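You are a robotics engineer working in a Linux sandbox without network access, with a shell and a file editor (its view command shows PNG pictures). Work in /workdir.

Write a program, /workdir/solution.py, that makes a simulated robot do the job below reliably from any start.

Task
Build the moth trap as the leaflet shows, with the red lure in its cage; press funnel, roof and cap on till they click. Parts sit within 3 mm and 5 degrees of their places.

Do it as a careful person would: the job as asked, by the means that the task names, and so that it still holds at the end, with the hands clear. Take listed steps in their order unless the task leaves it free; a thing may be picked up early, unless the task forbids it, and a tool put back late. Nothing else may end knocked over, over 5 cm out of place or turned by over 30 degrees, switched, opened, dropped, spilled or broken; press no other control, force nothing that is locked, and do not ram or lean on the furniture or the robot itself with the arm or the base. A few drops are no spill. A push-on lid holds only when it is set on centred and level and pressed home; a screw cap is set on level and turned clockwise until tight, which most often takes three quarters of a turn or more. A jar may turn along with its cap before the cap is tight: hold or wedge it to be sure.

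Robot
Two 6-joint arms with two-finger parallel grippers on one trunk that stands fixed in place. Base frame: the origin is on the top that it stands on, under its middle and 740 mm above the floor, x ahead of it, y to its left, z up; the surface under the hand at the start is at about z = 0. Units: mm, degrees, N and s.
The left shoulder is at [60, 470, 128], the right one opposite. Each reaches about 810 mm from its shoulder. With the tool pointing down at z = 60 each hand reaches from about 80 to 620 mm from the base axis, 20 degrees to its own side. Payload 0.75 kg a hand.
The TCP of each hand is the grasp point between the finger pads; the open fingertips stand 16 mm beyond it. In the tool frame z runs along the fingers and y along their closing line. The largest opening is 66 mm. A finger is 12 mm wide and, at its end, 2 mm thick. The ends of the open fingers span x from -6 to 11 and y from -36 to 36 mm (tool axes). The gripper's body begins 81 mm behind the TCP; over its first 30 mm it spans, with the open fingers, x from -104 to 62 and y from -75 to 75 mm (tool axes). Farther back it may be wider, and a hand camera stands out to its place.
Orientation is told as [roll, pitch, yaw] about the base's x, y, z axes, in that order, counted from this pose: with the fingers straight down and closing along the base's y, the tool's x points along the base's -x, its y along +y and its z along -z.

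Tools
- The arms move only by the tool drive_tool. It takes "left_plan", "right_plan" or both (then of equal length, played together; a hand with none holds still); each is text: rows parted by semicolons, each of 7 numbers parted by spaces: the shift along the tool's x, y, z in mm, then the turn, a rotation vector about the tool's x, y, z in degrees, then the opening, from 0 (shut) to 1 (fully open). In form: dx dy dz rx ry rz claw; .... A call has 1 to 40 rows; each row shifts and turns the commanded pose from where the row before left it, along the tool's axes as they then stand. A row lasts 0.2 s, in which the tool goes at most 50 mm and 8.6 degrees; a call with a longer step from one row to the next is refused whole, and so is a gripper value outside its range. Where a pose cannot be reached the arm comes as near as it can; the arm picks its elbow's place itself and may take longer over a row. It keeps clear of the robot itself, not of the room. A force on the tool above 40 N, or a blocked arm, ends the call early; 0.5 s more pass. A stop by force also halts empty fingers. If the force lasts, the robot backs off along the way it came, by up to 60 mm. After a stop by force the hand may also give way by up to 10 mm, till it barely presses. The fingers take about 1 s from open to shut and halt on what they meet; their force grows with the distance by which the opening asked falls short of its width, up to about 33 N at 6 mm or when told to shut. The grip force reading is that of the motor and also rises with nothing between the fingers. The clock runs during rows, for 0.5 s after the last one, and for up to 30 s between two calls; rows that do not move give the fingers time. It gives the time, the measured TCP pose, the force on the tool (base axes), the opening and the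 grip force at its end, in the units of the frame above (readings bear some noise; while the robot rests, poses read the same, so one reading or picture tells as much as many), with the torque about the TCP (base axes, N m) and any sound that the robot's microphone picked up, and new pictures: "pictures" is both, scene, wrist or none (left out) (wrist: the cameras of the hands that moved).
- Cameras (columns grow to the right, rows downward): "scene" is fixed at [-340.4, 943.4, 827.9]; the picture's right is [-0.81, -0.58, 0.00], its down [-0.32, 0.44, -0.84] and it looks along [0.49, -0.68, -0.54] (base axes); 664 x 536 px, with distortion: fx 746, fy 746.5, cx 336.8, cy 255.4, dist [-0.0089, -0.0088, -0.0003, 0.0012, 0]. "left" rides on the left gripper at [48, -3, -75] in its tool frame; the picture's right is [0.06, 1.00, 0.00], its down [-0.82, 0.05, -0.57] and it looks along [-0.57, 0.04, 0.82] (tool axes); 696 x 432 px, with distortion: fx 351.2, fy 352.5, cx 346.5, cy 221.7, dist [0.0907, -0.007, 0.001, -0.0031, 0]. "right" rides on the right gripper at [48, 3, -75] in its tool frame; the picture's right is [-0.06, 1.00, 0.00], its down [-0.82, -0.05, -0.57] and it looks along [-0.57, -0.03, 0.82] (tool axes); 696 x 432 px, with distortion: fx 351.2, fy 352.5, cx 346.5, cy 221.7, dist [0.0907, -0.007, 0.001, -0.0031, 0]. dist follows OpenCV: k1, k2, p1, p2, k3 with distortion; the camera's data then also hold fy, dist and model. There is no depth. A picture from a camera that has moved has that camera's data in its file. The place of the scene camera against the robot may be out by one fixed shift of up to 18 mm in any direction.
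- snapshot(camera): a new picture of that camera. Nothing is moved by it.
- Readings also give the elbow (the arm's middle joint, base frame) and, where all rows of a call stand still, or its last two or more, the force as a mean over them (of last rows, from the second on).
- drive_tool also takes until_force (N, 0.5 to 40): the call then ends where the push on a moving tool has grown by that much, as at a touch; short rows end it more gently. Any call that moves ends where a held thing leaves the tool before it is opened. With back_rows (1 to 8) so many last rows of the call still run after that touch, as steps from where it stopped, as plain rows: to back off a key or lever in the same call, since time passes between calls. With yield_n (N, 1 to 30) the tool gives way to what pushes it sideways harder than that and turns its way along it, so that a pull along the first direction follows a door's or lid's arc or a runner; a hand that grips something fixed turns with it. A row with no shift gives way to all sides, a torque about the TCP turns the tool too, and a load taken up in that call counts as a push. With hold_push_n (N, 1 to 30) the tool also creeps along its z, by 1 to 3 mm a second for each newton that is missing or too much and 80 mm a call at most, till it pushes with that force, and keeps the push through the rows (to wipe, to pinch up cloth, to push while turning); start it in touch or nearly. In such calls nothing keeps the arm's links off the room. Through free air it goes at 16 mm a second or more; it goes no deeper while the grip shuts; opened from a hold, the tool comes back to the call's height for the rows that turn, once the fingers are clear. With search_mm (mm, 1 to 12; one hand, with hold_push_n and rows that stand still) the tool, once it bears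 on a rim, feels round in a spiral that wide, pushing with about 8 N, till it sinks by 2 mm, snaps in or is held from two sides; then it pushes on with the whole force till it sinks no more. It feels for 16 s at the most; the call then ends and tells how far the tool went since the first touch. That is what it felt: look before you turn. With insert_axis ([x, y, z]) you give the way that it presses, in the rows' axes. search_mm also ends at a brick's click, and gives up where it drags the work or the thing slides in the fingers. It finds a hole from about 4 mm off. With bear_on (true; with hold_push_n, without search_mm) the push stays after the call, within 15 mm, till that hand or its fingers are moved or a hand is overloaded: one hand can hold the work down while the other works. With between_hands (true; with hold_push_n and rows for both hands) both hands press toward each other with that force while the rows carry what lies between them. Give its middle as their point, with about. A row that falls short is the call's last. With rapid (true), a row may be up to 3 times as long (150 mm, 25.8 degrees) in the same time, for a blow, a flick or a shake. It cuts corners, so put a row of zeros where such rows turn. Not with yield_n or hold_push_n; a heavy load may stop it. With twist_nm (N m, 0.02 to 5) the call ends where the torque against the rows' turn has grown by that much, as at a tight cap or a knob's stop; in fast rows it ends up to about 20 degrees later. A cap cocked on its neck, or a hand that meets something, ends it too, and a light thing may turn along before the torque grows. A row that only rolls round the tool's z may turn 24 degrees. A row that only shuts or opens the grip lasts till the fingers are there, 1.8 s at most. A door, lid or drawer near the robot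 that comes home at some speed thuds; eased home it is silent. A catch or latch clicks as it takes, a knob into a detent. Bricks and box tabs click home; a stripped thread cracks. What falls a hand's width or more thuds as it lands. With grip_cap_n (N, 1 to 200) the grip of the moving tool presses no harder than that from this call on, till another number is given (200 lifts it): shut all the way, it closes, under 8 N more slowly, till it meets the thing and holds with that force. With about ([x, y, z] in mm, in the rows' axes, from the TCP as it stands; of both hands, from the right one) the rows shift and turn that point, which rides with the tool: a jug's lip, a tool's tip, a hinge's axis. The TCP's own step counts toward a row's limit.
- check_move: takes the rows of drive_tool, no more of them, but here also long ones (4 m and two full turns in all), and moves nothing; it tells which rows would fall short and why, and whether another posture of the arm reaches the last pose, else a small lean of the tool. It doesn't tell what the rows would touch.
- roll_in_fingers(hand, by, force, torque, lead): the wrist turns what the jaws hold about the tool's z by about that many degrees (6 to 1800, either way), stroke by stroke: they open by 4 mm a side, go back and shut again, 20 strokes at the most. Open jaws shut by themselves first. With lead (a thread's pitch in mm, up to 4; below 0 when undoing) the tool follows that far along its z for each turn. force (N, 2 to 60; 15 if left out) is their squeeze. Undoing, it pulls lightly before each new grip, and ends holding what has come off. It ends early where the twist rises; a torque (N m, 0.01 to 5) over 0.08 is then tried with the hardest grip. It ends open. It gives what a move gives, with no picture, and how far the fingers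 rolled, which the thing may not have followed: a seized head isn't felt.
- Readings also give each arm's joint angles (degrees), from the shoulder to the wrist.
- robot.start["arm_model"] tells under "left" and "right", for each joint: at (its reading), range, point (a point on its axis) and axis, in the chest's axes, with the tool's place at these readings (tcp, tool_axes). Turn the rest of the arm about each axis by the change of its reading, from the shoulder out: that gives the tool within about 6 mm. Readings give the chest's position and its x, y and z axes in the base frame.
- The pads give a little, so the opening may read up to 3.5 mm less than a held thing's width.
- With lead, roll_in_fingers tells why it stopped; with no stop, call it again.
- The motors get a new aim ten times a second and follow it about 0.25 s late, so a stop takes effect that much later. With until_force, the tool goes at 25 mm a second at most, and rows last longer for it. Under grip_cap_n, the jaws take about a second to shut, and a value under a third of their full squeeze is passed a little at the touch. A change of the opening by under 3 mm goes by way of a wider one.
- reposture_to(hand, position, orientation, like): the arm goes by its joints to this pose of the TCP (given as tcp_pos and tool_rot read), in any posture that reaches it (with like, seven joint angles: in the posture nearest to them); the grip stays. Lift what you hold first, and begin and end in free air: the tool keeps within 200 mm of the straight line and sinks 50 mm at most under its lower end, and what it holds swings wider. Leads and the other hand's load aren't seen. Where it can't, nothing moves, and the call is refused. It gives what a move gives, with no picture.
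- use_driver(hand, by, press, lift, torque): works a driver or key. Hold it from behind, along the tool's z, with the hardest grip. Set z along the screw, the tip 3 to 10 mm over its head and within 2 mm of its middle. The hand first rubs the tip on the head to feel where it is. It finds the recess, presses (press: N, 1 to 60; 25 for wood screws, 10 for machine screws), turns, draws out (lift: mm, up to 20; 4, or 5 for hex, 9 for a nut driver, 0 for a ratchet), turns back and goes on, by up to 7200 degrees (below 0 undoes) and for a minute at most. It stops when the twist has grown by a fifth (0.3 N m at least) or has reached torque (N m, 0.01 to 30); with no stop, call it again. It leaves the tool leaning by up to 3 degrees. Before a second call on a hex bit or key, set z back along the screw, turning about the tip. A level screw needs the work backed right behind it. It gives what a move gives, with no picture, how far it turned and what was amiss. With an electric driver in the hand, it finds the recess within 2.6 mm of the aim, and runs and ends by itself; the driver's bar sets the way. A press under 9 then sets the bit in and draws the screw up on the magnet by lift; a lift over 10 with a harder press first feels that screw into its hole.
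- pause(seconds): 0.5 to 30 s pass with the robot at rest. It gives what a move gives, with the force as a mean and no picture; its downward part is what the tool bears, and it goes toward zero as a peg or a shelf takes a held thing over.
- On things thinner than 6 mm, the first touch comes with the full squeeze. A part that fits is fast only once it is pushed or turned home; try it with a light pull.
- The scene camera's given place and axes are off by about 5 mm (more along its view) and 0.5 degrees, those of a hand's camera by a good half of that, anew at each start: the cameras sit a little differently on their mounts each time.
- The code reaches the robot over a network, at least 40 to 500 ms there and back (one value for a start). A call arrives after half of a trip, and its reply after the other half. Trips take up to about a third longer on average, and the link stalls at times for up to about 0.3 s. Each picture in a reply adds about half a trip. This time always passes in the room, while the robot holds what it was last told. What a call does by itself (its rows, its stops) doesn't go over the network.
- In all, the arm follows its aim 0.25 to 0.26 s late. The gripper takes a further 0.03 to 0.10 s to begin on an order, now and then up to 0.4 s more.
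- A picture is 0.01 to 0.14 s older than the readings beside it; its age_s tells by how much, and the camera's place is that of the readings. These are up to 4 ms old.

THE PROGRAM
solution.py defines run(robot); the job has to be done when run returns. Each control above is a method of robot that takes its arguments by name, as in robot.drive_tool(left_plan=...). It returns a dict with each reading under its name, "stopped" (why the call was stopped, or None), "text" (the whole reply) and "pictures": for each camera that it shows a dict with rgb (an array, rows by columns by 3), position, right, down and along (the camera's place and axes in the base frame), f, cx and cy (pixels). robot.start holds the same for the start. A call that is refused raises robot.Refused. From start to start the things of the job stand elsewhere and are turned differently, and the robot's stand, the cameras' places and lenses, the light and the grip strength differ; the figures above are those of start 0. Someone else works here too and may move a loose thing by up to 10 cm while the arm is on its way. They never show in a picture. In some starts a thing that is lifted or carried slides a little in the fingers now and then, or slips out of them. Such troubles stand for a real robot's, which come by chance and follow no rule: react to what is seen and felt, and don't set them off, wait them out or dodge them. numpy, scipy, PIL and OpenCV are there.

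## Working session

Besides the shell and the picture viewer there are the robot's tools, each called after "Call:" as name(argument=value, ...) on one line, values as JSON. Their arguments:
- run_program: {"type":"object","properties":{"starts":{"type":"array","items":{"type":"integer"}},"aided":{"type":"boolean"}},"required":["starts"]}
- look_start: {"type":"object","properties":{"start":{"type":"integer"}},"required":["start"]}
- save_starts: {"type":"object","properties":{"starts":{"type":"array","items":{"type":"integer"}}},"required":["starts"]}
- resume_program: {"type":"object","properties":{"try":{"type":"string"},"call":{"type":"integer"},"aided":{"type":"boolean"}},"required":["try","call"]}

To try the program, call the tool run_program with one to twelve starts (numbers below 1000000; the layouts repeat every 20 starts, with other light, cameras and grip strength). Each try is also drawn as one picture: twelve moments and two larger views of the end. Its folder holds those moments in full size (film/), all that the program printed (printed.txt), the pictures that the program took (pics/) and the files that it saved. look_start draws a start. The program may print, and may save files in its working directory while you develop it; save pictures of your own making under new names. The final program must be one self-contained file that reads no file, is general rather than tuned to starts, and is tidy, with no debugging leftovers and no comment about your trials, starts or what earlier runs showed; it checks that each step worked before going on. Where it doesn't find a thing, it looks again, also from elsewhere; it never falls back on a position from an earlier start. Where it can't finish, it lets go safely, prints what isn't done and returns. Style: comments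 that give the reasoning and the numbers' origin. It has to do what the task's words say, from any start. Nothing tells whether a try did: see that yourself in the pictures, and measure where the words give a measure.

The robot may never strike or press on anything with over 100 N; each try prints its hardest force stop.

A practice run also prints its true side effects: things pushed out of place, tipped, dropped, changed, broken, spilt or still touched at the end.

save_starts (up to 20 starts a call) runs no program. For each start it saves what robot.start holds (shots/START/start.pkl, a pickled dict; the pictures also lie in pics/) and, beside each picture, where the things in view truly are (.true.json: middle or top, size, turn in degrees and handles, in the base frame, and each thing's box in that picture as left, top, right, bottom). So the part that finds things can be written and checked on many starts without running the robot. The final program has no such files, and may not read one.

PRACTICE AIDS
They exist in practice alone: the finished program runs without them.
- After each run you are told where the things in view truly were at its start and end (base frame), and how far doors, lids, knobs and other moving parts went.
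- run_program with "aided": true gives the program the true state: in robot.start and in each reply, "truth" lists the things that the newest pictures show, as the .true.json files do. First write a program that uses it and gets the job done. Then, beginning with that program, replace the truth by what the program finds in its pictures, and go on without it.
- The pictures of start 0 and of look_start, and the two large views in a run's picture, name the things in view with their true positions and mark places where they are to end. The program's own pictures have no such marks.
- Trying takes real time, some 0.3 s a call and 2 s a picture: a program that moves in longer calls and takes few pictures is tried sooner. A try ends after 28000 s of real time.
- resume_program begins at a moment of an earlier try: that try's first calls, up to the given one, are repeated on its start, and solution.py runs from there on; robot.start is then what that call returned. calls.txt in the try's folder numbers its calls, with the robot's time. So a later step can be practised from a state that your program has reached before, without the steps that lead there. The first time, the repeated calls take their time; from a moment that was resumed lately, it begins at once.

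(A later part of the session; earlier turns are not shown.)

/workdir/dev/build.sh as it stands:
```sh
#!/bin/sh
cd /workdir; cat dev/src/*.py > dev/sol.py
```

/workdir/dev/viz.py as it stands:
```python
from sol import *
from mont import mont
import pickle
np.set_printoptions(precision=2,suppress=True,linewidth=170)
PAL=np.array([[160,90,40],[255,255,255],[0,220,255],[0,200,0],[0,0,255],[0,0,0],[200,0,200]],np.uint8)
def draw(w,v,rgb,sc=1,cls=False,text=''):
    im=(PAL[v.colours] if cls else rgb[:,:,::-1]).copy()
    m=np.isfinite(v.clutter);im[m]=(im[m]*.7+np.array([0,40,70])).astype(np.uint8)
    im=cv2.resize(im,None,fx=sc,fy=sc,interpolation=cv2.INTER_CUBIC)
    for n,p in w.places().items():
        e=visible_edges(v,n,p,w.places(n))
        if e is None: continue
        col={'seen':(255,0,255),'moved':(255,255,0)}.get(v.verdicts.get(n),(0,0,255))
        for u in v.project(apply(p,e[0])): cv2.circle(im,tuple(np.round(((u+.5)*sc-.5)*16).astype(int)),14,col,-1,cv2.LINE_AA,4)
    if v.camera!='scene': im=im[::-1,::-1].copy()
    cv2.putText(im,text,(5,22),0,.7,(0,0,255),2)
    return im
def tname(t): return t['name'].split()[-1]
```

```bash
cd /workdir; cat dev/src/b_view.py
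```

```text
# ----------------------------------------------------------------------------
# One picture
# ----------------------------------------------------------------------------

# Corners of one finger (tool frame; y counts outward from the half gap), for masking it.
FINGER_HULL = np.array([(-1.7, -0.2, 16), (6, -0.2, 16), (7.9, 2.6, 16), (13.8, 13.7, -12),
                        (20, 25, -42), (31, 28, -58), (31, 3, -58), (-11.9, 2.6, -12),
                        (-29, 6, -60), (-29, 28, -60), (20, 28, -68), (20, 3, -68)])
# The three straight edges that outline a fingertip, each running with the finger on one side.
FINGER_LINES = np.array([[(-2.5, 0, 13.8), (-11.86, 2.61, -12)],
                         [(13.78, 13.71, -12), (8.35, 3.5, 13.8)],
                         [(4.5, -0.18, 16), (-0.2, -0.19, 16)]])


class View:
    """A picture with its lens, its pixels sorted by colour and what hides the parts in it."""

    def __init__(self, camera, picture):
        self.camera = camera
        self.given = pose(picture["position"], rot(rotvec(
            np.c_[picture["right"], picture["down"], picture["along"]])))
        self.focal = np.array([picture["f"], picture.get("fy", picture["f"])])
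        self.centre = np.array([picture["cx"], picture["cy"]])
        self.dist = np.array(picture.get("dist", np.zeros(5)), float)
        self.image = cv2.GaussianBlur(picture["rgb"].astype(np.float32), (0, 0), 0.7)
        self.size = np.array(self.image.shape[1::-1])
        self.pose = self.given
        self.colours = None
        self.clutter = np.full(self.image.shape[:2], np.inf, np.float32)    # depth of robot and leaflet
        self.robot = None                                                   # where the robot may show

    def lens(self, points):
        """Pixels of points in the camera's frame; those beside or behind it land far outside."""
        ahead = points[..., 2] > 0.6 * np.hypot(points[..., 0], points[..., 1])
        x, y = np.moveaxis(points[..., :2] / np.where(ahead, points[..., 2], 1e9)[..., None], -1, 0)
        k1, k2, p1, p2, k3 = self.dist
        r2 = x * x + y * y
        gain = 1 + r2 * (k1 + r2 * (k2 + r2 * k3))
        bent = np.stack([x * gain + 2 * p1 * x * y + p2 * (r2 + 2 * x * x),
                         y * gain + 2 * p2 * x * y + p1 * (r2 + 2 * y * y)], -1)
        return np.where(ahead[..., None], bent * self.focal + self.centre, -9999.0)

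    def project(self, points):
        return self.lens(apply(inv(self.pose), points))

    def depth(self, points):
        return (points - self.pose[:3, 3]) @ self.pose[:3, 2]

    def rays(self, pixels):
        """Directions in the base frame, scaled to a depth of one."""
        flat = (np.reshape(pixels, (-1, 1, 2)) - self.centre) / self.focal
        flat = cv2.undistortPoints(flat, np.eye(3), self.dist)[:, 0]
        return np.c_[flat, np.ones(len(flat))] @ self.pose[:3, :3].T

    def on_level(self, pixels, height):
        rays = self.rays(pixels)
        return self.pose[:3, 3] + rays * (height - self.pose[2, 3]) / np.minimum(rays[:, 2:], -1e-3)

    def lookup(self, image, pixels, outside):
        index = np.rint(pixels).astype(int)
        inside = ((index >= 1) & (index < self.size - 1)).all(-1)
        index = np.clip(index, 0, self.size - 1)
        return np.where(inside, image[index[..., 1], index[..., 0]], outside)

    def covered(self, pixels, colour, depth):
        """Where robot or leaflet stand in front of this depth. Black is also lost against the robot."""
        return (self.lookup(self.clutter, pixels, 0) < depth + 25) | (
            self.lookup(self.robot, pixels, True) & (colour == BLACK))

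    def evidence(self, pixels, colour, depth):
        """The pixels' colours; -1 where robot or leaflet may hide or mimic a part of this colour."""
        hidden = self.covered(pixels, colour, np.inf if colour == WHITE else depth)
        return np.where(hidden, -1, self.colour_at(pixels, colour))

    def colour_at(self, pixels, sought):
        """Seen from above, the cage's top shines as grey as white in the shade: that tells nothing."""
        seen = self.lookup(self.colours, pixels, OTHER).astype(int)
        return np.where((seen == WHITE) & (sought == BLACK), OTHER, seen)

    def sort_colours(self, tones):
        """Sorts the pixels by colour, with the table as a grey card. tones lists how this camera has
        shown the table so far; where little of it shows, the last tone stands in.

        The scales are logarithms of colour ratios, which shadows leave alone. On the first the
        table scatters by 0.1 and white lies 0.35 below it, but only 0.15 where the table's blue
        shines on it.
        """
        red, green, blue = np.moveaxis(np.log(self.image + 4), -1, 0)
        scales = np.stack([blue - red, green - (red + blue) / 2, np.log(self.image.mean(2) + 4)], -1)
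        spots = grid(*[np.arange(2, size, 5) for size in self.size])
        over_table = (abs(self.on_level(spots, 0)[:, :2] - [300, 0]) < [340, 560]).all(1)
        spots = spots[over_table & (self.lookup(self.clutter, spots, 0) == np.inf)].astype(int)
        spots = scales[spots[:, 1], spots[:, 0]]
        if not tones:       # whatever the colour cast, the table is the bluest large thing
            tones.append(np.median(spots[spots[:, 0] > np.percentile(spots[:, 0], 92) - 0.15], 0))
        spots = spots[(abs(spots - tones[0]) < [0.18, 0.12, 0.8]).all(1)]
        if len(spots) > 150:
            tones.append(np.median(spots, 0))
        tone = tones[-1]
        bluish, greenish, light = np.moveaxis(scales - tone, -1, 0)
        reddish = red - green + tone[0] / 2 + tone[1] - 0.2
        colours = np.full(bluish.shape, OTHER, np.uint8)
        colours[(bluish > -0.12) & (abs(greenish) < 0.12)] = TABLE
        colours[(bluish < -0.15) & (bluish > -0.7) & (abs(greenish) < 0.1) & (light > -0.5)] = WHITE
        colours[(bluish > -0.75) & (abs(greenish) < 0.2)
                & ((light < -1.05) | (light < -0.5) & (bluish < -0.1))] = BLACK
        colours[(greenish > np.where(light > -0.8, 0.13, 0.2)) & (bluish > -0.6)] = GREEN
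        colours[(bluish < -0.9) & (reddish > -0.05)] = YELLOW
        colours[(bluish < -0.5) & (reddish > -0.2) & (greenish > 0.12) & (light > 0)] = YELLOW     # overexposed
        colours[(bluish < -0.75) & (reddish > 0.5)] = RED
        self.colours = colours

    def hide_balls(self, balls):
        depth, pixels = self.depth(balls[:, :3]), self.project(balls[:, :3])
        layer = np.full_like(self.clutter, np.inf)
        for i in np.argsort(-depth):
            if pixels[i, 0] > -9000 and depth[i] > balls[i, 3] + 10:
                # Toward the picture's edge a ball is drawn out; the margin covers that.
                size = balls[i, 3] * norm(balls[i, :3] - self.pose[:3, 3]) / depth[i] ** 2
                cv2.circle(layer, tuple(int(v) for v in pixels[i]),
                           int(self.focal[0] * size) + 3, float(depth[i]), -1)
        self.clutter = np.minimum(self.clutter, layer)

    def hide_fingers(self, mount, gap):
        for sign in (-1, 1):
            corners = apply(inv(mount), (FINGER_HULL + gap / 2 * Y_AXIS) * [1, sign, 1])
            flat = corners[:, :2] / np.maximum(corners[:, 2:], 1)
            outline = cv2.convexHull((flat * self.focal + self.centre).astype(np.int32))
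            cv2.fillConvexPoly(self.clutter, outline, 1.0)
            cv2.polylines(self.clutter, [outline], True, 1.0, 11)

    def across(self, pixels, normals, reach):
        """Offsets, in half pixels, along the normals; the pixels there; the colour's slope there."""
        offsets = np.arange(-reach - 1, reach + 1.01, 0.5)
        spots = (pixels[:, None] + offsets[:, None] * normals[:, None]).astype(np.float32)
        values = cv2.remap(self.image, spots[..., 0], spots[..., 1], cv2.INTER_CUBIC)
        return offsets[1:-1], spots[:, 1:-1], values[:, 2:] - values[:, :-2]


def peaks(strength, offsets, allowed=True):
    """For each row the offset of its best peak, between the samples, and whether it has one."""
    left, mid, right = strength[:, :-2], strength[:, 1:-1], strength[:, 2:]
    fine = offsets[1:-1] + 0.25 * (left - right) / np.minimum(left - 2 * mid + right, -1e-6)
    # Grain makes slopes of 1 to 2 grey levels a pixel. Of two edges the nearer is preferred.
    score = (mid * ((mid >= left) & (mid >= right) & (mid > 3)
                    & np.broadcast_to(allowed, strength.shape)[:, 1:-1])
             * np.exp(-(offsets[1:-1] / offsets[-1]) ** 2))
    best = np.arange(len(score)), score.argmax(1)
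    return fine[best], score[best] > 0


def normals_at(to_pixels, points, tangents):
    pixels = to_pixels(points)
    along = to_pixels(points + 0.05 * tangents) - pixels
    along /= np.linalg.norm(along, axis=1)[:, None] + 1e-12
    return pixels, along[:, ::-1] * [1, -1]


def slopes(function, count, step=0.02):
    """The Jacobian of function at zero."""
    base = function(np.zeros(count))
    return np.stack([(function(step * unit) - base) / step for unit in np.eye(count)], -1)


def fit_mount(view, mount, gap, step):
    """The camera's step off its given mount, from a guess and the open fingers' outline; None if unclear."""
    points = np.vstack([np.linspace(*line, count) for line, count in zip(FINGER_LINES, (14, 14, 5))])
    tangents = np.repeat(FINGER_LINES[:, 1] - FINGER_LINES[:, 0], (14, 14, 5), 0) / 20
    points = np.vstack([(points + gap / 2 * Y_AXIS) * [1, sign, 1] for sign in (1, -1)])
    tangents = np.vstack([tangents * [sign, 1, sign] for sign in (1, -1)])
    stiffness = np.diag(1 / MOUNT_SPREAD ** 2)
    for reach in (26, 20, 14, 9, 5, 3, 2):
        def to_pixels(points, extra=np.zeros(6)):
            return view.lens(apply(inv(nudged(mount, step + extra)), points))
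        pixels, normals = normals_at(to_pixels, points, tangents)
        offsets, _, slope = view.across(pixels, normals, reach)
        miss, found = peaks(-slope.mean(2), offsets)
        jacobian = slopes(lambda extra: (to_pixels(points, extra) * normals).sum(1), 6)
        weighted = jacobian.T * found / (1 + (4 * miss / reach) ** 2) / 0.5 ** 2
        step = step + np.linalg.solve(weighted @ jacobian + stiffness, weighted @ miss - stiffness @ step)
    return step if (found & (abs(miss) < 0.5)).mean() > 0.8 else None


def trace(view, pixels, places):
    """What the parts, standing at these places, show at the pixels: depth, name, colour, shade."""
    rays = view.rays(pixels)
    depth, shade = np.full(len(rays), np.inf), np.zeros(len(rays))
    names, colours = np.full(len(rays), "", "U8"), np.full(len(rays), TABLE)
    for name, place in places.items():
        shape, eye = SHAPES[name], apply(inv(place), view.pose[:3, 3])
        local = rays @ place[:3, :3]
        miss = np.linalg.norm(np.cross(shape.middle - eye, local), axis=1) / np.linalg.norm(local, axis=1)
        near = np.flatnonzero(miss < np.hypot(shape.radius, shape.height / 2))
        for solid in shape.solids if len(near) else ():
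            t, face = solid.hit(eye, local[near])
            first = t < depth[near]
            index = near[first]
            depth[index], shade[index] = t[first], face[first]
            names[index], colours[index] = name, solid.colour
    return depth, names, colours, shade


def in_view(view, points, places):
    """Which of the points the picture shows, near enough for the smallest part to span 9 pixels."""
    pixels, depth = view.project(points), view.depth(points)
    return ~view.covered(pixels, BLACK, depth) & (depth < np.minimum(trace(view, pixels, places)[0], 500))


def votes(seen, colour):
    """For pixels: 1 with the colour, -1 with another, 0 where it is hidden or unclear."""
    return (seen == colour) - 1.0 * ((seen != colour) & (seen >= 0) & (seen != OTHER))


def likely_places(view, name, rests, count):
    """Of these poses, shifted over the table, the few that best cover the part's colour and no more."""
    shape, found = SHAPES[name], []
    spacing, around = max(shape.radius / 4, 2.5), ring(1, 0, 12)[:, :2]
    seeds = 2.0 * np.argwhere(view.colours[::2, ::2] == shape.colour)[:, ::-1]
    if not len(seeds):
        return []
    centre = apply(rests[0], shape.core).mean(0)
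    spots = view.on_level(seeds, centre[2])
    shows = view.evidence(seeds, shape.colour, view.depth(spots)) >= 0
    spots = spots[shows & (spots[:, 0] > -200) & (spots[:, 0] < 750) & (abs(spots[:, 1]) < 620)]
    spots = spacing * np.unique(np.rint(spots * [1, 1, 0] / spacing), axis=0)
    depth = view.depth(spots + centre[2] * UP)[:, None]
    for rest in rests:
        core = apply(rest, shape.core)
        shifts = spots - core.mean(0) * [1, 1, 0]
        pixels = view.project(core + shifts[:, None])
        middle = pixels.mean(1, keepdims=True)
        band = np.take_along_axis(pixels, (pixels @ around.T).argmax(1)[..., None], 1)
        band = middle + 1.55 * (band - middle) + around
        inner, outer = (votes(view.evidence(at, shape.colour, depth), shape.colour).mean(1)
                        for at in (pixels, band))
        found += [(inner[i] - outer[i], pose(shifts[i]) @ rest)
                  for i in np.flatnonzero((inner > 0.3) & (outer < -0.2))]
    best = []
    for _, place in sorted(found, key=lambda item: -item[0]):
        if all(norm(place[:3, 3] - other[:3, 3]) > shape.radius or place[:3, 2] @ other[:3, 2] < 0
               for other in best):
            best.append(place)
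            if len(best) == count:
                break
    return best


class Match:
    """How well a part at a place agrees with the colours in a picture.

    Inside its outline the pixels should have its colour, and in a band around it they should not.
    """

    def __init__(self, view, name, place, others):
        self.view, self.colour = view, SHAPES[name].colour
        self.depth = view.depth(apply(place, SHAPES[name].middle))
        hull = view.project(apply(place, SHAPES[name].hull))
        hull = hull[hull[:, 0] > -9000]
        self.pixels, self.inside, self.behind, self.area = np.zeros((0, 2)), np.zeros(0, bool), np.zeros(0), 1
        if len(hull) < 6:
            return
        band = 0.08 * np.ptp(hull, axis=0).min() + 3
        low = np.maximum(hull.min(0) - band, -0.1 * view.size)
        high = np.minimum(hull.max(0) + band, 1.1 * view.size)
        if (high - low).min() < 6:
            return
        pixels = grid(*np.linspace(low, high, 30).T)
        own = trace(view, pixels, {name: place})[0]
        depth, _, colours, _ = trace(view, pixels, others)
        self.area = max(np.isfinite(own).sum(), 1)
        useful = np.where(np.isfinite(own), own < depth, colours != self.colour)
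        self.pixels, self.inside, self.behind = pixels[useful], np.isfinite(own)[useful], colours[useful]

    def best_shift(self, reach):
        shift = np.zeros(2)
        while True:
            shifts = shift + reach * grid(*[np.linspace(-1, 1, 9)] * 2)
            own = votes(self.view.evidence(self.pixels + shifts[:, None], self.colour, self.depth), self.colour)
            # Hidden pixels add nothing either way, so a shift is scored by the part's colour that
            # it covers less the other colours that it covers.
            score = own[:, self.inside].sum(1) - 1e-3 * np.linalg.norm(shifts, axis=1)
            shift, reach = shifts[score.argmax()], reach / 3
            if reach < 1.5:
                return shift

    def judge(self):
        """Shares: of the part that shows; of that in its colour; of the band in it; of the band as expected."""
        seen = self.view.evidence(self.pixels, self.colour, self.depth)
        inner, band = seen[self.inside & (seen >= 0)], ~self.inside & (seen >= 0)
        if len(inner) < 12 or band.sum() < 8:
            return 0.0, 0.0, 1.0, 0.0
        return (len(inner) / self.area, (inner == self.colour).sum() / max((inner != OTHER).sum(), 12),
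                (seen[band] == self.colour).mean(), (seen == self.behind)[band].mean())


def slide_to_match(view, name, place, others, spread, reach):
    """Moves the part, in the ways its covariance allows, till it covers its colour best."""
    for _ in range(4):
        match = Match(view, name, place, others)
        if not match.inside.any():
            break
        shift = match.best_shift(reach)
        if norm(shift) < 1.5:
            break
        focus = apply(inv(place), view.pose[:3, 3] + match.depth * view.rays(
            match.pixels[match.inside].mean(0))[0])
        jacobian = slopes(lambda step: view.project(apply(nudged(place, step), focus)), 6)
        gain = spread @ jacobian.T @ np.linalg.inv(jacobian @ spread @ jacobian.T + np.eye(2))
        place, reach = nudged(place, gain @ shift), max(reach / 2, 4)
    return place


def grain_of(view, name, place):
    """The unit for measuring edges, in pixels: one, or 0.6 mm where the part is so near that the
    pixels are finer than its model."""
    return float(np.clip(0.6 * view.focal[0] / norm(apply(place, SHAPES[name].middle) - view.pose[:3, 3]), 1, 2.5))


def visible_edges(view, name, place, others):
    """The part's edges that should show: points, tangents, colours on either side, change of shade."""
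    eye, grain = apply(inv(place), view.pose[:3, 3]), grain_of(view, name, place)
    spacing = 3.5 * grain * norm(eye - SHAPES[name].middle) / view.focal[0]
    sets = [solid.edges(eye, spacing) for solid in SHAPES[name].solids]
    points, tangents = (np.vstack(part) for part in zip(*sets))
    pixels, normals = normals_at(lambda p: view.project(apply(place, p)), points, tangents)
    depth = view.depth(apply(place, points))
    keep = ~np.any([view.covered(pixels + side * normals, SHAPES[name].colour, depth) for side in (-3, 3)], 0)
    if keep.sum() < 10:
        return None
    points, tangents, pixels, normals, depth = (a[keep] for a in (points, tangents, pixels, normals, depth))
    offsets = grain * np.array([-2, -0.3, 0.3, 2])[:, None, None]
    met, names, colours, shade = (a.reshape(4, -1) for a in trace(
        view, pixels + offsets * normals, {**others, name: place}))
    outline = colours[1] != colours[2]
    if SHAPES[name].colour == WHITE:    # it doesn't stand out from the leaflet
        outline &= (view.lookup(view.clutter, pixels, 0) == np.inf) | (colours[1:3] != TABLE).all(0)
    contrast = np.where(colours[1] != colours[2], 0, shade[2] - shade[1])
    keep = ((met[1:3].max(0) > depth - 1.5) & (met[1:3].min(0) > depth - 12) & (names[1:3] == name).any(0)
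            & (colours[0] == colours[1]) & (colours[2] == colours[3])
            & (outline | (abs(contrast) > 0.25) & (shade[0] == shade[1]) & (shade[2] == shade[3])))
    return points[keep], tangents[keep], colours[1:3, keep], contrast[keep]


# For a further step from the fitted pose, rows @ step = values + unit noise. Of the model's edge
# points a share was met; support is the number of those met less the number of those missed.
Fit = namedtuple("Fit", "pose rows values share support")


def fit_edges(view, name, place, others, spread, coarseness=1):
    """Fits the part to the edges in the picture, held only loosely by the covariance spread.

    A coarser fit reaches farther for its edges. Returns a Fit, or None.
    """
    step = np.zeros(7)      # the pose, and how many pixels too fat the outline shows
    stiffness = np.zeros((7, 7))
    stiffness[:6, :6], stiffness[6, 6] = np.linalg.inv(spread), 1 / 0.15 ** 2
    own, grain = SHAPES[name].colour, coarseness * grain_of(view, name, place)
    for turn, reach in enumerate((9, 7, 5, 4, 3, 2.5, 2, 2)):
        fitted = nudged(place, step[:6])
        if turn in (0, 4):
            edges = visible_edges(view, name, fitted, others)
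            if edges is None or len(edges[0]) < 10:
                return None
            points, tangents, sides, contrast = edges
        pixels, normals = normals_at(lambda p: view.project(apply(fitted, p)), points, tangents)
        offsets, spots, slope = view.across(pixels, grain * normals, reach)
        before, after = (view.colour_at(spots + side * grain * normals[:, None], own) for side in (-2, 2))
        # An outline must have the part's colour on its own side only; an edge within the part
        # must, while that is upright, grow lighter toward the face that looks up more.
        inward = (sides[1] == own) * 1.0 - (sides[0] == own)
        inner, outer = np.where(inward[:, None] > 0, (after, before), (before, after))
        allowed = np.where(inward[:, None] != 0, ((inner == own) | (inner == OTHER)) & (outer != own),
                           (inner != TABLE) & (outer != TABLE))
        strength = np.where(inward[:, None] != 0, np.linalg.norm(slope, axis=2) / np.sqrt(3),
                            slope.mean(2) * np.sign(contrast)[:, None] if tilt(place) < 45
                            else abs(slope.mean(2)))
        miss, found = peaks(strength, offsets, allowed)
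        miss = miss + inward * step[6]
        jacobian = np.c_[slopes(lambda extra: (view.project(apply(nudged(fitted, extra), points))
                                               * normals).sum(1) / grain, 6), -inward]
        noise = np.where(inward != 0, 0.45, 0.8)
        weighted = jacobian.T * found / (1 + (4 * miss / reach) ** 2) / noise ** 2
        information, pull = weighted @ jacobian, weighted @ miss
        step += np.linalg.solve(information + stiffness, pull - stiffness @ step)
    fat = information[:6, 6] / (information[6, 6] + stiffness[6, 6])
    pull = pull[:6] - fat * (pull[6] - stiffness[6, 6] * step[6])
    weights, axes = np.linalg.eigh(information[:6, :6] - np.outer(fat, information[6, :6]))
    root, axes = np.sqrt(weights[weights > 1e-3]), axes.T[weights > 1e-3]
    met = found & (abs(miss) < 1)
    if met.sum() < 10:
        return None
    return Fit(fitted, root[:, None] * axes, axes @ pull / root, np.average(met, weights=noise ** -2),
               met.sum() - (~met).sum())


def share_of(fit):
    return fit.share if fit else 0


def fit_from_afar(view, name, place, others, spread):
    """Fits coarsely first, then finely."""
    for coarseness in (3, 2, 1):
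        fit = fit_edges(view, name, place, others, spread, coarseness)
        if fit is None:
            break
        place = fit.pose
    return fit


def best_turn(view, name, place):
    """The place with the turn at which the funnel's posts or the roof's dots lie on yellow."""
    if name not in MARKED:
        return place, np.inf
    marks = np.vstack([POSTS + z * UP for z in (range(45, 86, 4) if name == "funnel" else [15])])
    body, scores = SHAPES[name].solids[0], []
    eye = apply(inv(place), view.pose[:3, 3])
    for turn in range(90):
        points = marks @ rot(turn * UP).T
        pixels = view.project(apply(place, points))
        telling = view.lookup(view.clutter, pixels, 0) > view.depth(apply(place, points))
        if name == "funnel":    # posts tell only where they stand out from the body
            telling &= np.isinf(body.hit(eye, points - eye)[0])
        yellow = view.lookup(view.colours, pixels[telling], OTHER) == YELLOW
        scores.append(yellow.sum() - 0.5 * (~yellow).sum() * (name == "funnel"))
    smooth = sum(np.roll(scores, shift) * (4 - abs(shift)) for shift in range(-3, 4)) / 16
    return place @ pose(turn=rot(float(smooth.argmax()) * UP)), smooth.max() / (4 if name == "funnel" else 1)


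def wrong_way_up(view, name, place, others):
    """Whether the picture clearly shows a cap or a cage the other way round."""
    shape = SHAPES[name]
    if name == "cage":      # its collar is near one end
        spread = pivoted(spread_of(3, 10, 10), -place[:3, :3] @ shape.middle)
        this, that = (fit_edges(view, name, at, others, spread) for at in (place, shape.reversed(place)))
        return bool(this and that) and that.share > max(this.share + 0.1, 0.7)
    # The cap's outline is the same either way. Its mouth is half as bright as its rim; its top as bright.
    eye = apply(inv(place), view.pose[:3, 3])
    height = shape.height * (eye[2] > shape.height / 2)
    if abs(eye[2] - height) < 0.35 * norm(eye) or norm(eye) > 0.9 * view.focal[0]:
        return False
    greys = []
    for points in (np.vstack([ring(radius, height, 8) for radius in (4, 8, 12)]), ring(19.1, height, 24)):
        points = apply(place, points)
        pixels, depth = view.project(points), view.depth(points)
        shows = ~view.covered(pixels, WHITE, depth) & (depth < trace(view, pixels, others)[0])
        greys.append(view.lookup(view.image.mean(2), pixels[shows], 0))
    if min(map(len, greys)) < 8:
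        return False
    ratio = np.median(greys[0]) / np.median(greys[1])
    return ratio < 0.7 if height else ratio > 0.92


def try_place(view, name, place, others, askew):
    """The fit from a place where a part might be, or None if the picture speaks against it.

    Unless it lies askew, it only slides and turns. Free in all ways, an outline also fits what it
    shouldn't, so more is asked of it then.
    """
    shape = SHAPES[name]
    spread = (pivoted(spread_of(20, 15, 15), -place[:3, :3] @ shape.middle) if askew
              else np.diag((spread_of(30, 1, 8) * ON_TABLE) ** 2))
    if not askew:
        reach = 0.4 * shape.radius * view.focal[0] / view.depth(place[:3, 3])
        place = slide_to_match(view, name, place, others, spread, reach)
    for coarseness in (3, 2, 1) if askew else (1,):
        place, marks = best_turn(view, name, place)
        fit = fit_edges(view, name, place, others, spread + np.eye(6), coarseness)
        if fit is None:
            return None
        place = fit.pose
    shown, agrees, spills, backdrop = Match(view, name, place, others).judge()
    view.tried = getattr(view, 'tried', []) + [(name, askew, fit.support, np.round([fit.share, marks, shown, agrees, spills, backdrop], 2), apply(place, shape.middle).round(), round(tilt(place)))]  # DEV
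    plausible = fit.share > 0.6 and marks > 1.2 and shown > 0.4 and agrees > 0.8 and spills < 0.25 and backdrop > 0.55
    certain = fit.share > 0.8 and agrees > 0.93 and fit.support > shape.radius
    return fit if plausible and (certain or not askew) else None


def find_leaflet(views, places):
    """The leaflet's frame: where its face covers the most paper and the least else."""
    worths = []
    for view in views:
        worth = np.where(view.colours == TABLE, -1.0, np.where(view.colours == OTHER, -0.7, 1))
        explained = np.isfinite(view.clutter).astype(np.uint8)
        for name, place in places.items():
            outline = view.project(apply(place, SHAPES[name].hull))
            if (outline > -9000).all():
                cv2.fillConvexPoly(explained, cv2.convexHull(outline.astype(np.int32)), 1)
        worths.append(cv2.GaussianBlur(worth * (1 - explained), (0, 0), 4))
    best, score = np.array([425.0, 0, 0]), None     # it stands ahead and faces the robot
    for reach, counts, cells in (([275, 600, 24], (19, 31, 7), 6), ([40, 50, 8], (7, 7, 7), 16),
                                 ([10, 12, 2], (5, 5, 5), 20)):
        across, rise = (grid(range(cells), range(cells)).T + 0.5) / cells
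        face = np.outer(2 * across - 1, Y_AXIS) * LEAFLET_HALF_WIDTH + np.outer(rise, LEAFLET_TOP)
        frames = [pose([x, y, 0], rot(turn * UP)) for x, y, turn in
                  best + grid(*[np.linspace(-r, r, count) for r, count in zip(reach, counts)])]
        spots = np.array([apply(frame, face) for frame in frames])
        normals = np.array(frames)[:, :3, :3] @ np.cross(LEAFLET_TOP, Y_AXIS) * 2 * LEAFLET_HALF_WIDTH
        score = np.zeros(len(frames))
        for view, worth in zip(views, worths):
            facing = np.maximum(((view.pose[:3, 3] - spots) * normals[:, None]).sum(2), 0)
            area = facing / np.maximum(view.depth(spots), 250) ** 3     # of the face, as an angle
            score += (view.lookup(worth, view.project(spots), 0) * area).mean(1)
        frame = frames[score.argmax()]
        best = np.r_[frame[:2, 3], bearing(frame[:3, 0])]
    return frame
```

```bash
cd /workdir; cat dev/near.py; echo ------; cat dev/show.py; echo ------; cat dev/replay.py; echo -----; cat dev/t41.py; echo ----; cat dev/xdev.py; ls runs | tail -30
```

```text
import sys,glob,re
for d in sorted(sum((glob.glob(f'runs/{a}*') for a in sys.argv[1:]),[])):
    L=open(d+'/log.txt').read().split('\n');out=[];step='';plans={};aims={};F={}
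    for i,l in enumerate(L):
        t=l.split()
        if l.startswith('STEP'): step=t[1]
        if l.startswith('   plan'): plans[t[1]]=plans.get(t[1],0)+1
        if l.startswith('   aim'): aims[step]=aims.get(step,0)+1
        if l.startswith('   doubt') and float(t[1])>1: out.append(f'{step}:doubt{t[1]}')
        if l.startswith('   press') and 'snap' in l: F[step]=re.findall(r'\[([^\]]*)\]',l)[1].split(',')[2].strip()
        if l.startswith('   seated'):
            v=[float(x) for x in re.findall(r'\[([^\]]*)\]',l)[0].split()]
            if t[1] not in('seen','moved'): out.append(f'{step}:seat-{t[1]}')
            elif max(map(abs,v[:3]))>2.2 or max(map(abs,v[3:5]))>3.5: out.append(f'{step}:seat{v[:5]}')
        if l.startswith('   red') and float(t[1])<.2: out.append(f'red{t[1]}')
        if l.startswith('   grip False'): out.append(f'{step}:gripFalse')
        if 'pop' in l and l.lstrip().startswith('!'): out.append('POP')
        if l.startswith(('BUG','   REV','   mend','   again')): out.append(t[0])
    print(d[5:],'plans',{k:v for k,v in plans.items() if v>1} or '','aims',{k:v for k,v in aims.items() if v>1} or '','F',*F.values(),'|',*out[:14])
------
# usage: show.py run "[indices]" cols scale [mode]   mode: o overlay (default), r raw, c classes
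from viz import *
import sys,glob
def load(run,i):
    d=pickle.load(open(f'{run}/w/{i:03d}.pkl','rb'));w=World.__new__(World);w.grasps={s:[] for s in SIDES};w.askew=set();w.strayed=set();w.catches=0;w.__dict__.update(pickle.loads(d['before']))
    if not hasattr(w,'tones'): w.tones={c:[t] for c,t in w.tone.items()}
    pic=dict(d['pic']);pic['rgb']=cv2.imdecode(pic['rgb'],1)
    return w,d,pic
def rundir(r): return r if '/' in r else sorted(glob.glob(f'runs/{r}*'))[-1]
if __name__=='__main__':
    run=rundir(sys.argv[1]);ims=[];mode=sys.argv[5] if len(sys.argv)>5 else 'o'
    for i in eval(sys.argv[2]):
        w,d,pic=load(run,i)
        if 'r' in mode:
            im=pic['rgb'][:,:,::-1];im=(im if d['camera']=='scene' else im[::-1,::-1]).copy();cv2.putText(im,str(i),(5,22),0,.7,(0,0,255),2);ims.append(im)
        if 'o' in mode or 'c' in mode:
            v=w.see(d['camera'],pic,*d['args'][0],**d['args'][1]);print(i,v.verdicts,str(getattr(v,'notes','')).replace('np.float64',''))
            if 'o' in mode: ims.append(draw(w,v,pic['rgb'],text=str(i)))
            if 'c' in mode: ims.append(draw(w,v,pic['rgb'],cls=True,text=str(i)))
    mont(ims,int(sys.argv[3]),sc=float(sys.argv[4]))
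------
# replay of the held phases of recorded runs with the present code (loosening approximated)
from show import *
import sol,os
def phases(run,part):
    n=len(glob.glob(run+'/w/*.pkl'));cur=[];out=[]
    for i in range(n):
        d=pickle.load(open(f'{run}/w/{i:03d}.pkl','rb'));b=pickle.loads(d['before'])
        if b['parent'].get(part) in SIDES: cur.append(i)
        elif cur: out.append(cur);cur=[]
    return out+([cur] if cur else [])
def sync(w,b):
    for s in SIDES:
        read=b.read[s];way=norm(between(w.read[s],read)*[1,1,1,4,4,4])
        keep,slot=np.exp(-(way+6)/200),w.slots[s][DRIFT]
        w.state[slot]*=keep;w.cov[slot]*=keep;w.cov[:,slot]*=keep;w.cov[slot,slot]+=(1-keep**2)*DRIFT_SPREAD**2
        w.read[s],w.gap[s],w.joints[s]=read,b.gap[s],b.joints[s]
def replay(run,idx,part,verbose=False):
    w=None;res=[]
    for i in idx:
        b,d,pic=load(run,i)
        if w is None: w=b;side=w.parent[part]
        else:
            way=norm(between(w.read[side],b.read[side])[:3]);sync(w,b)
            if d['camera']==side:
                k=1.5 if way>60 else .6;w.loosen(part,spread_of(k,k,k))
                if part!='pot': w.loosen('pot',spread_of(k,k,k))
        v=w.see(d['camera'],pic);nt=[x for x in getattr(v,'notes',[]) if x[0]==part]
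        rel=w.relative(part);res.append((i,d['camera']==side,v.verdicts.get(part),nt[0][-1] if nt else None,rel[:3,3].copy(),rel[:3,2].copy()))
        if verbose: print(i,'own' if d['camera']==side else 'oth',v.verdicts.get(part),nt and nt[0][1:],rel[:3,3],rel[:3,2]*57.3,round(w.doubt(part,side),2))
    return res
def summary(runs,part):
    S={True:[],False:[]};J=[];none=0
    for run in runs:
        for idx in phases(run,part):
            r=replay(run,idx[:14],part)
            for x in r:
                if x[3] is not None: S[x[1]].append(x[3])
                else: none+=1
            P=np.array([x[4] for x in r]);J+=list(np.linalg.norm(P[2:]-np.median(P,0),axis=1))
    q=lambda a:np.percentile(a,[50,80,95,100]).round(1) if len(a) else ''
    print(part,'own',len(S[True]),q(S[True]),'other',len(S[False]),q(S[False]),'none',none,'scatter',q(J),flush=True)
if __name__=='__main__':
    if len(sys.argv)>3:
        run=rundir(sys.argv[1])
        for idx in phases(run,sys.argv[2]): print('--');replay(run,idx[:int(sys.argv[3])],sys.argv[2],True)
    else:
        for p in sys.argv[2].split(','): summary(sorted(glob.glob(f'runs/{sys.argv[1]}*')),p)
-----
# old against new perception on recorded pictures
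from show import *
import sol_old,glob
for run in sys.argv[1:]:
  run=rundir(run)
  for f in sorted(glob.glob(run+'/w/*.pkl')):
    i=int(f[-7:-4]);w,d,pic=load(run,i)
    prior={n:apply(w.place(n),SHAPES[n].middle) for n in w.parent}
    o=sol_old.World.__new__(sol_old.World);o.__dict__.update(pickle.loads(pickle.dumps(w.__dict__)))
    v=w.see(d['camera'],pic)
    if not any(n[1] in ('near','wide') for n in getattr(v,'notes',[])): continue
    vo=o.see(d['camera'],pic)
    for n in w.parent:
        if n not in o.parent: print(run[5:],i,n,'new only');continue
        a,b=(apply(x.place(n),SHAPES[n].middle) for x in (o,w))
        if (v.verdicts.get(n)!=vo.verdicts.get(n) or norm(a-b)>.7 and v.verdicts.get(n) in MEASURED) and n in d['truth']:
            t=np.array(d['truth'][n]['centre'])
            print(run[5:],i,d['camera'],n,vo.verdicts.get(n),v.verdicts.get(n),'prior',(prior.get(n,t)-t).round(1),'old',(a-t).round(1),'new',(b-t).round(1),[(x[1][0] if isinstance(x[1],str) else '',x[-2]) for x in v.notes if x[0]==n],flush=True)
----


import sys; sys.path.insert(0,'/workdir/dev')
from rec import Rec
_run=run
def run(robot):
    import traceback
    robot=Rec(robot,globals())
    try: _run(robot)
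    except Exception as e:
        print('  '+traceback.format_exc().replace('\n','\n  '));robot.short.insert(0,'CRASH '+repr(e)[:100])
    finally: robot.finish()
049_start66
049_start67
050_start63
050_start68
050_start69
050_start70
051_start71
051_start72
051_start73
051_start74
051_start75
051_start76
051_start77
051_start78
051_start79
051_start80
051_start81
051_start82
052_start72
052_start79
052_start83
052_start84
052_start85
052_start86
052_start87
052_start88
052_start89
052_start90
052_start91
052_start93
```

```bash
cd /workdir; export OMP_NUM_THREADS=1; sh dev/build.sh; python dev/near.py 052; python dev/show.py runs/052_start72 "[64,65,66,67,69,70]" 3 0.8 o
```

```text
052_start72 plans {'lure': 2, 'cap': 2} aims  F 2.4 -0.8 9.0 | cap:doubt2.35 again
052_start79 plans  aims {'cage': 2} F 3.5 3.1 9.1 |
052_start83 plans  aims  F 4.4 3.3 11.2 |
052_start84 plans {'cage': 2} aims {'cage': 2} F -0.9 1.0 11.1 | cap:seat-hidden
052_start85 plans {'pot': 2} aims  F 3.4 -1.8 11.3 |
052_start86 plans  aims  F 3.1 4.5 10.7 |
052_start87 plans {'roof': 2, 'cage': 6} aims  F 2.2 3.0 10.6 |
052_start88 plans  aims  F 2.2 1.9 10.1 |
052_start89 plans {'roof': 2} aims  F 1.9 5.5 11.8 |
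052_start90 plans {'cage': 2} aims  F 2.1 2.2 8.5 |
052_start91 plans {'funnel': 2} aims  F 2.9 0.3 12.4 |
052_start93 plans {'roof': 2, 'lure': 2} aims  F 3.8 0.1 8.5 |
64 {'pot': 'there', 'funnel': 'hidden', 'roof': 'hidden', 'cap': 'seen', 'cage': 'hidden', 'lure': 'hidden'} [('pot', (0.65), (1.0), (0.14), (0.22), (311.6)), ('pot', 'near', (0.37), (10.8)), ('cap', (0.99), (0.99), (0.02), (0.96), (5.6))]
65 {'pot': 'there', 'funnel': 'hidden', 'roof': 'hidden', 'cap': 'seen', 'cage': 'hidden', 'lure': 'hidden'} [('pot', (0.58), (0.94), (0.08), (0.49), (300.4)), ('pot', 'near', (0.36), (17.0)), ('cap', (1.0), (1.0), (0.03), (0.94), (4.2))]
66 {'pot': 'moved', 'funnel': 'hidden', 'roof': 'hidden', 'cap': 'seen', 'cage': 'hidden', 'lure': 'hidden'} [('pot', (0.75), (1.0), (0.45), 0, None), ('pot', 'near', (0.42), (38.3)), ('cap', (0.91), (1.0), (0.03), (0.98), (0.2)), ('pot', (0.78), (1.0), (0.02), (0.56), (10.1)), ('pot', 'near', (0.28), (6.4))]
67 {'pot': 'hidden', 'funnel': 'hidden', 'roof': None, 'cap': 'seen', 'cage': 'gone', 'lure': 'hidden'} [('roof', (0.43), (0.79), (0.0), (0.64), (127.5)), ('cap', (0.83), (1.0), (0.0), (0.93), (0.1)), ('cage', (0.41), (0.41), (0.0), 0, None)]
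69 {'pot': 'hidden', 'funnel': 'hidden', 'roof': 'seen', 'cap': 'seen', 'cage': 'seen', 'lure': 'hidden'} [('roof', (0.47), (0.98), (0.0), (0.7), (3.4)), ('roof', 'near', (0.62), (1.0)), ('cap', (0.89), (1.0), (0.02), (0.97), (0.4)), ('cage', (0.33), (1.0), (0.0), (0.97), (1.8))]
70 {'pot': 'hidden', 'funnel': 'hidden', 'roof': 'seen', 'cap': 'moved', 'cage': 'seen', 'lure': 'hidden'} [('roof', (0.67), (0.98), (0.04), (0.81), (0.8)), ('cap', 'wide', (0.77), (0.81), 0), ('cap', (0.53), (1.0), (0.14), (0.81), (70.7)), ('cap', 'near', (0.76), (43.2)), ('cage', (0.35), (0.95), (0.0), (0.7), (0.7)), ('cage', 'near', (0.65), (0.7))]
```

View /workdir/dev/v/a.png

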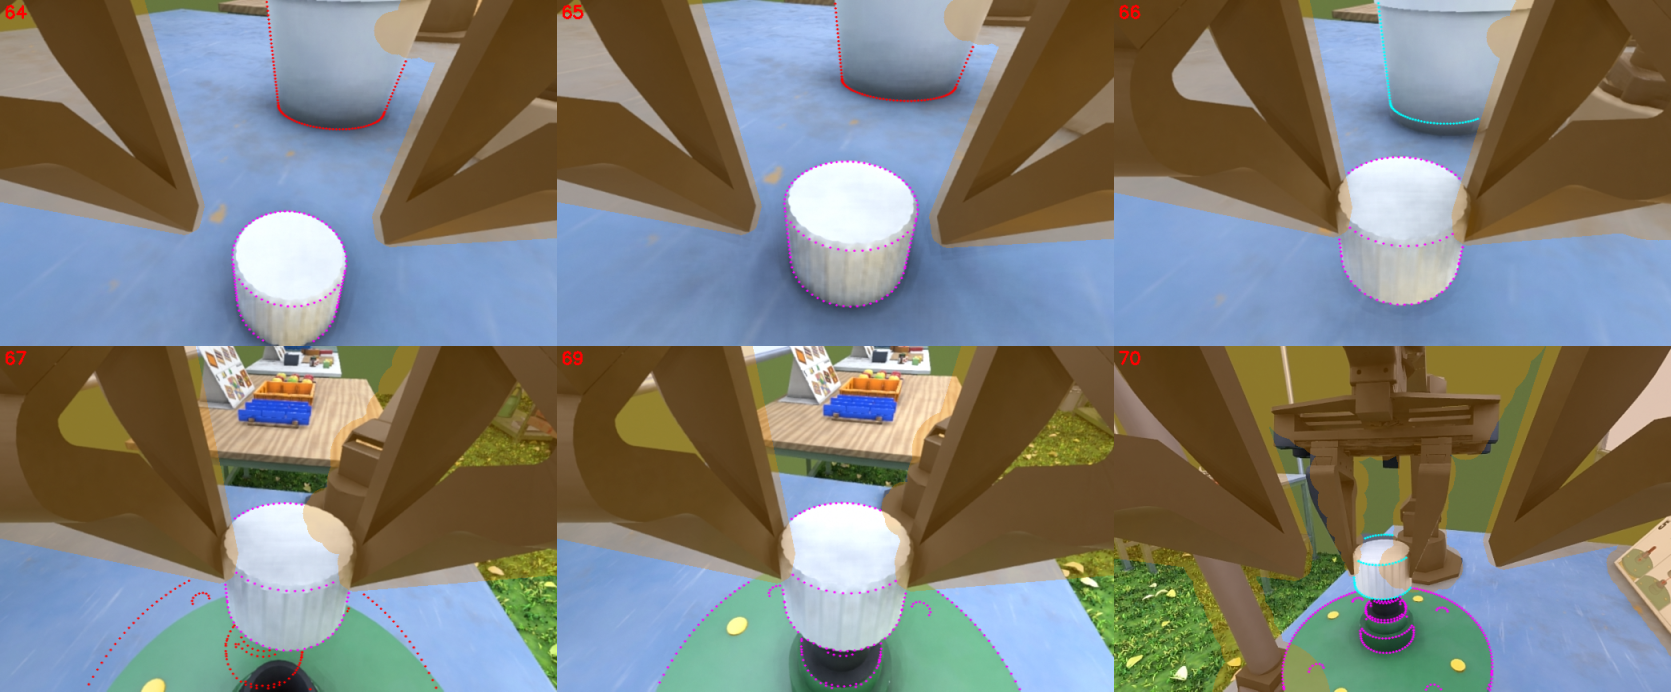

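```bash
cd /workdir; cat dev/rec.py; grep -n "moved" runs/052_start72/log.txt | head; grep -c moved runs/05*/log.txt | tr '\n' ' '
```

```text
# dev-only recorder: dumps the world before every picture; the log goes to log.txt
import pickle,cv2,numpy as np,os,time,builtins
np.set_printoptions(precision=1,suppress=True,linewidth=200)
class Rec:
    def __init__(s,robot,mod):
        s._r=robot;s.start=robot.start;s.Refused=robot.Refused;s.truth={};s.n=0;s.k=0;s.t=0;s.t0=time.time();s.mod=mod
        s._t(robot.start);os.makedirs('w',exist_ok=True);s.f=open('log.txt','w');s.g=open('moves.txt','w');s.short=[];s.w=None
        def pr(*a,**k):
            builtins.print(*a,**k,file=s.f,flush=True);t=' '.join(map(str,a))
            if not t.startswith((' ','STEP')): s.short.append(f'[c{s.n}] {t}')
        mod['print']=s.pr=pr
        W=mod['World'];W._see=W.see
        def see(w,camera,pic,*a,**k):
            s.w=w;p=dict(pic);p['rgb']=cv2.imencode('.png',pic['rgb'])[1]
            before=pickle.dumps(w.__dict__)
            v=W._see(w,camera,pic,*a,**k)
            pickle.dump(dict(before=before,camera=camera,pic=p,truth=s.truth,args=(a,k),call=s.n),open(f'w/{s.k:03d}.pkl','wb'))
            out=[]
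            for n,vd in v.verdicts.items():
                if vd in (None,'hidden'): continue
                e=''
                if n in s.truth and n in w.parent and s.fresh:
                    e='(%.0f,%.0f,%.0f)'%tuple(mod['apply'](w.place(n),mod['SHAPES'][n].middle)-s.truth[n]['centre'])
                out.append(f'{n}:{vd[0]}{e}')
            pr(f'  #{s.k} c{s.n} t{s.t:.0f} {camera}',*out);s.k+=1
            return v
        W.see=see
    def _t(s,r):
        s.fresh=bool(r.get('truth'));s.t=r.get('time_s',s.t)
        if s.fresh: s.truth={t['name'].split()[-1]:t for t in r['truth']}
    def __getattr__(s,name):
        f=getattr(s._r,name)
        def call(*a,**k):
            r=f(*a,**k);s.n+=1;s._t(r)
            for sd in('left','right'):
                if sd+'_plan' in k:
                    rows=np.array([[float(x) for x in row.split()] for row in k[sd+'_plan'].split(';')])
                    ro,pi,ya=r[sd+'_tool_rot'];R=s.mod['rot'];M=R([0,0,ya])@R([0,pi,0])@R([ro,0,0])@np.diag([-1,1,-1.])
                    builtins.print(f'c{s.n} t{s.t:.0f}',sd[0],len(rows),M@rows[:,:3].sum(0),'at',np.array(r[sd+'_tcp_pos']),np.array(r[sd+'_tool_rot']),'F',np.array(r[sd+'_ft_force']),'g',r[sd+'_finger_gap'],r[sd+'_finger_force'],r.get('heard') or '',{x:v for x,v in k.items() if 'plan' not in x} or '',file=s.g,flush=True)
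            if r.get('stopped') or r.get('heard'):
                sd=[x for x in('left','right') if x+'_plan' in k][:1] or ['left']
                s.pr(f"{'  ' if 'snap' in (r.get('heard') or '') and not r.get('stopped') else ''}! c{s.n} t{s.t:.0f}",(r.get('stopped') or '').split(';')[0] or None,r.get('heard'),sd[0],r.get(sd[0]+'_tcp_pos'),r.get(sd[0]+'_finger_gap'))
            return r
        return call
    def finish(s):
        if s.w is not None and s.w.leaflet is not None: s.pr('  leaflet',s.mod['apply'](s.w.leaflet,[96.5,0,0]),s.mod['bearing'](s.w.leaflet[:3,0])-90)
        s.pr(f'  end: {s.k} pictures, {time.time()-s.t0:.0f} s real, {time.process_time():.0f} s cpu')
        for t in [t for t in s.short if "held thing" not in t][:5]: builtins.print(t[:130].replace('; the commanded pose is now the measured one',''))
runs/050_start63/log.txt:0 runs/050_start68/log.txt:0 runs/050_start69/log.txt:0 runs/050_start70/log.txt:0 runs/051_start71/log.txt:0 runs/051_start72/log.txt:0 runs/051_start73/log.txt:0 runs/051_start74/log.txt:0 runs/051_start75/log.txt:0 runs/051_start76/log.txt:0 runs/051_start77/log.txt:0 runs/051_start78/log.txt:0 runs/051_start79/log.txt:0 runs/051_start80/log.txt:0 runs/051_start81/log.txt:0 runs/051_start82/log.txt:0 runs/052_start72/log.txt:0 runs/052_start79/log.txt:0 runs/052_start83/log.txt:0 runs/052_start84/log.txt:0 runs/052_start85/log.txt:0 runs/052_start86/log.txt:0 runs/052_start87/log.txt:0 runs/052_start88/log.txt:0 runs/052_start89/log.txt:0 runs/052_start90/log.txt:0 runs/052_start91/log.txt:0 runs/052_start93/log.txt:0 
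```

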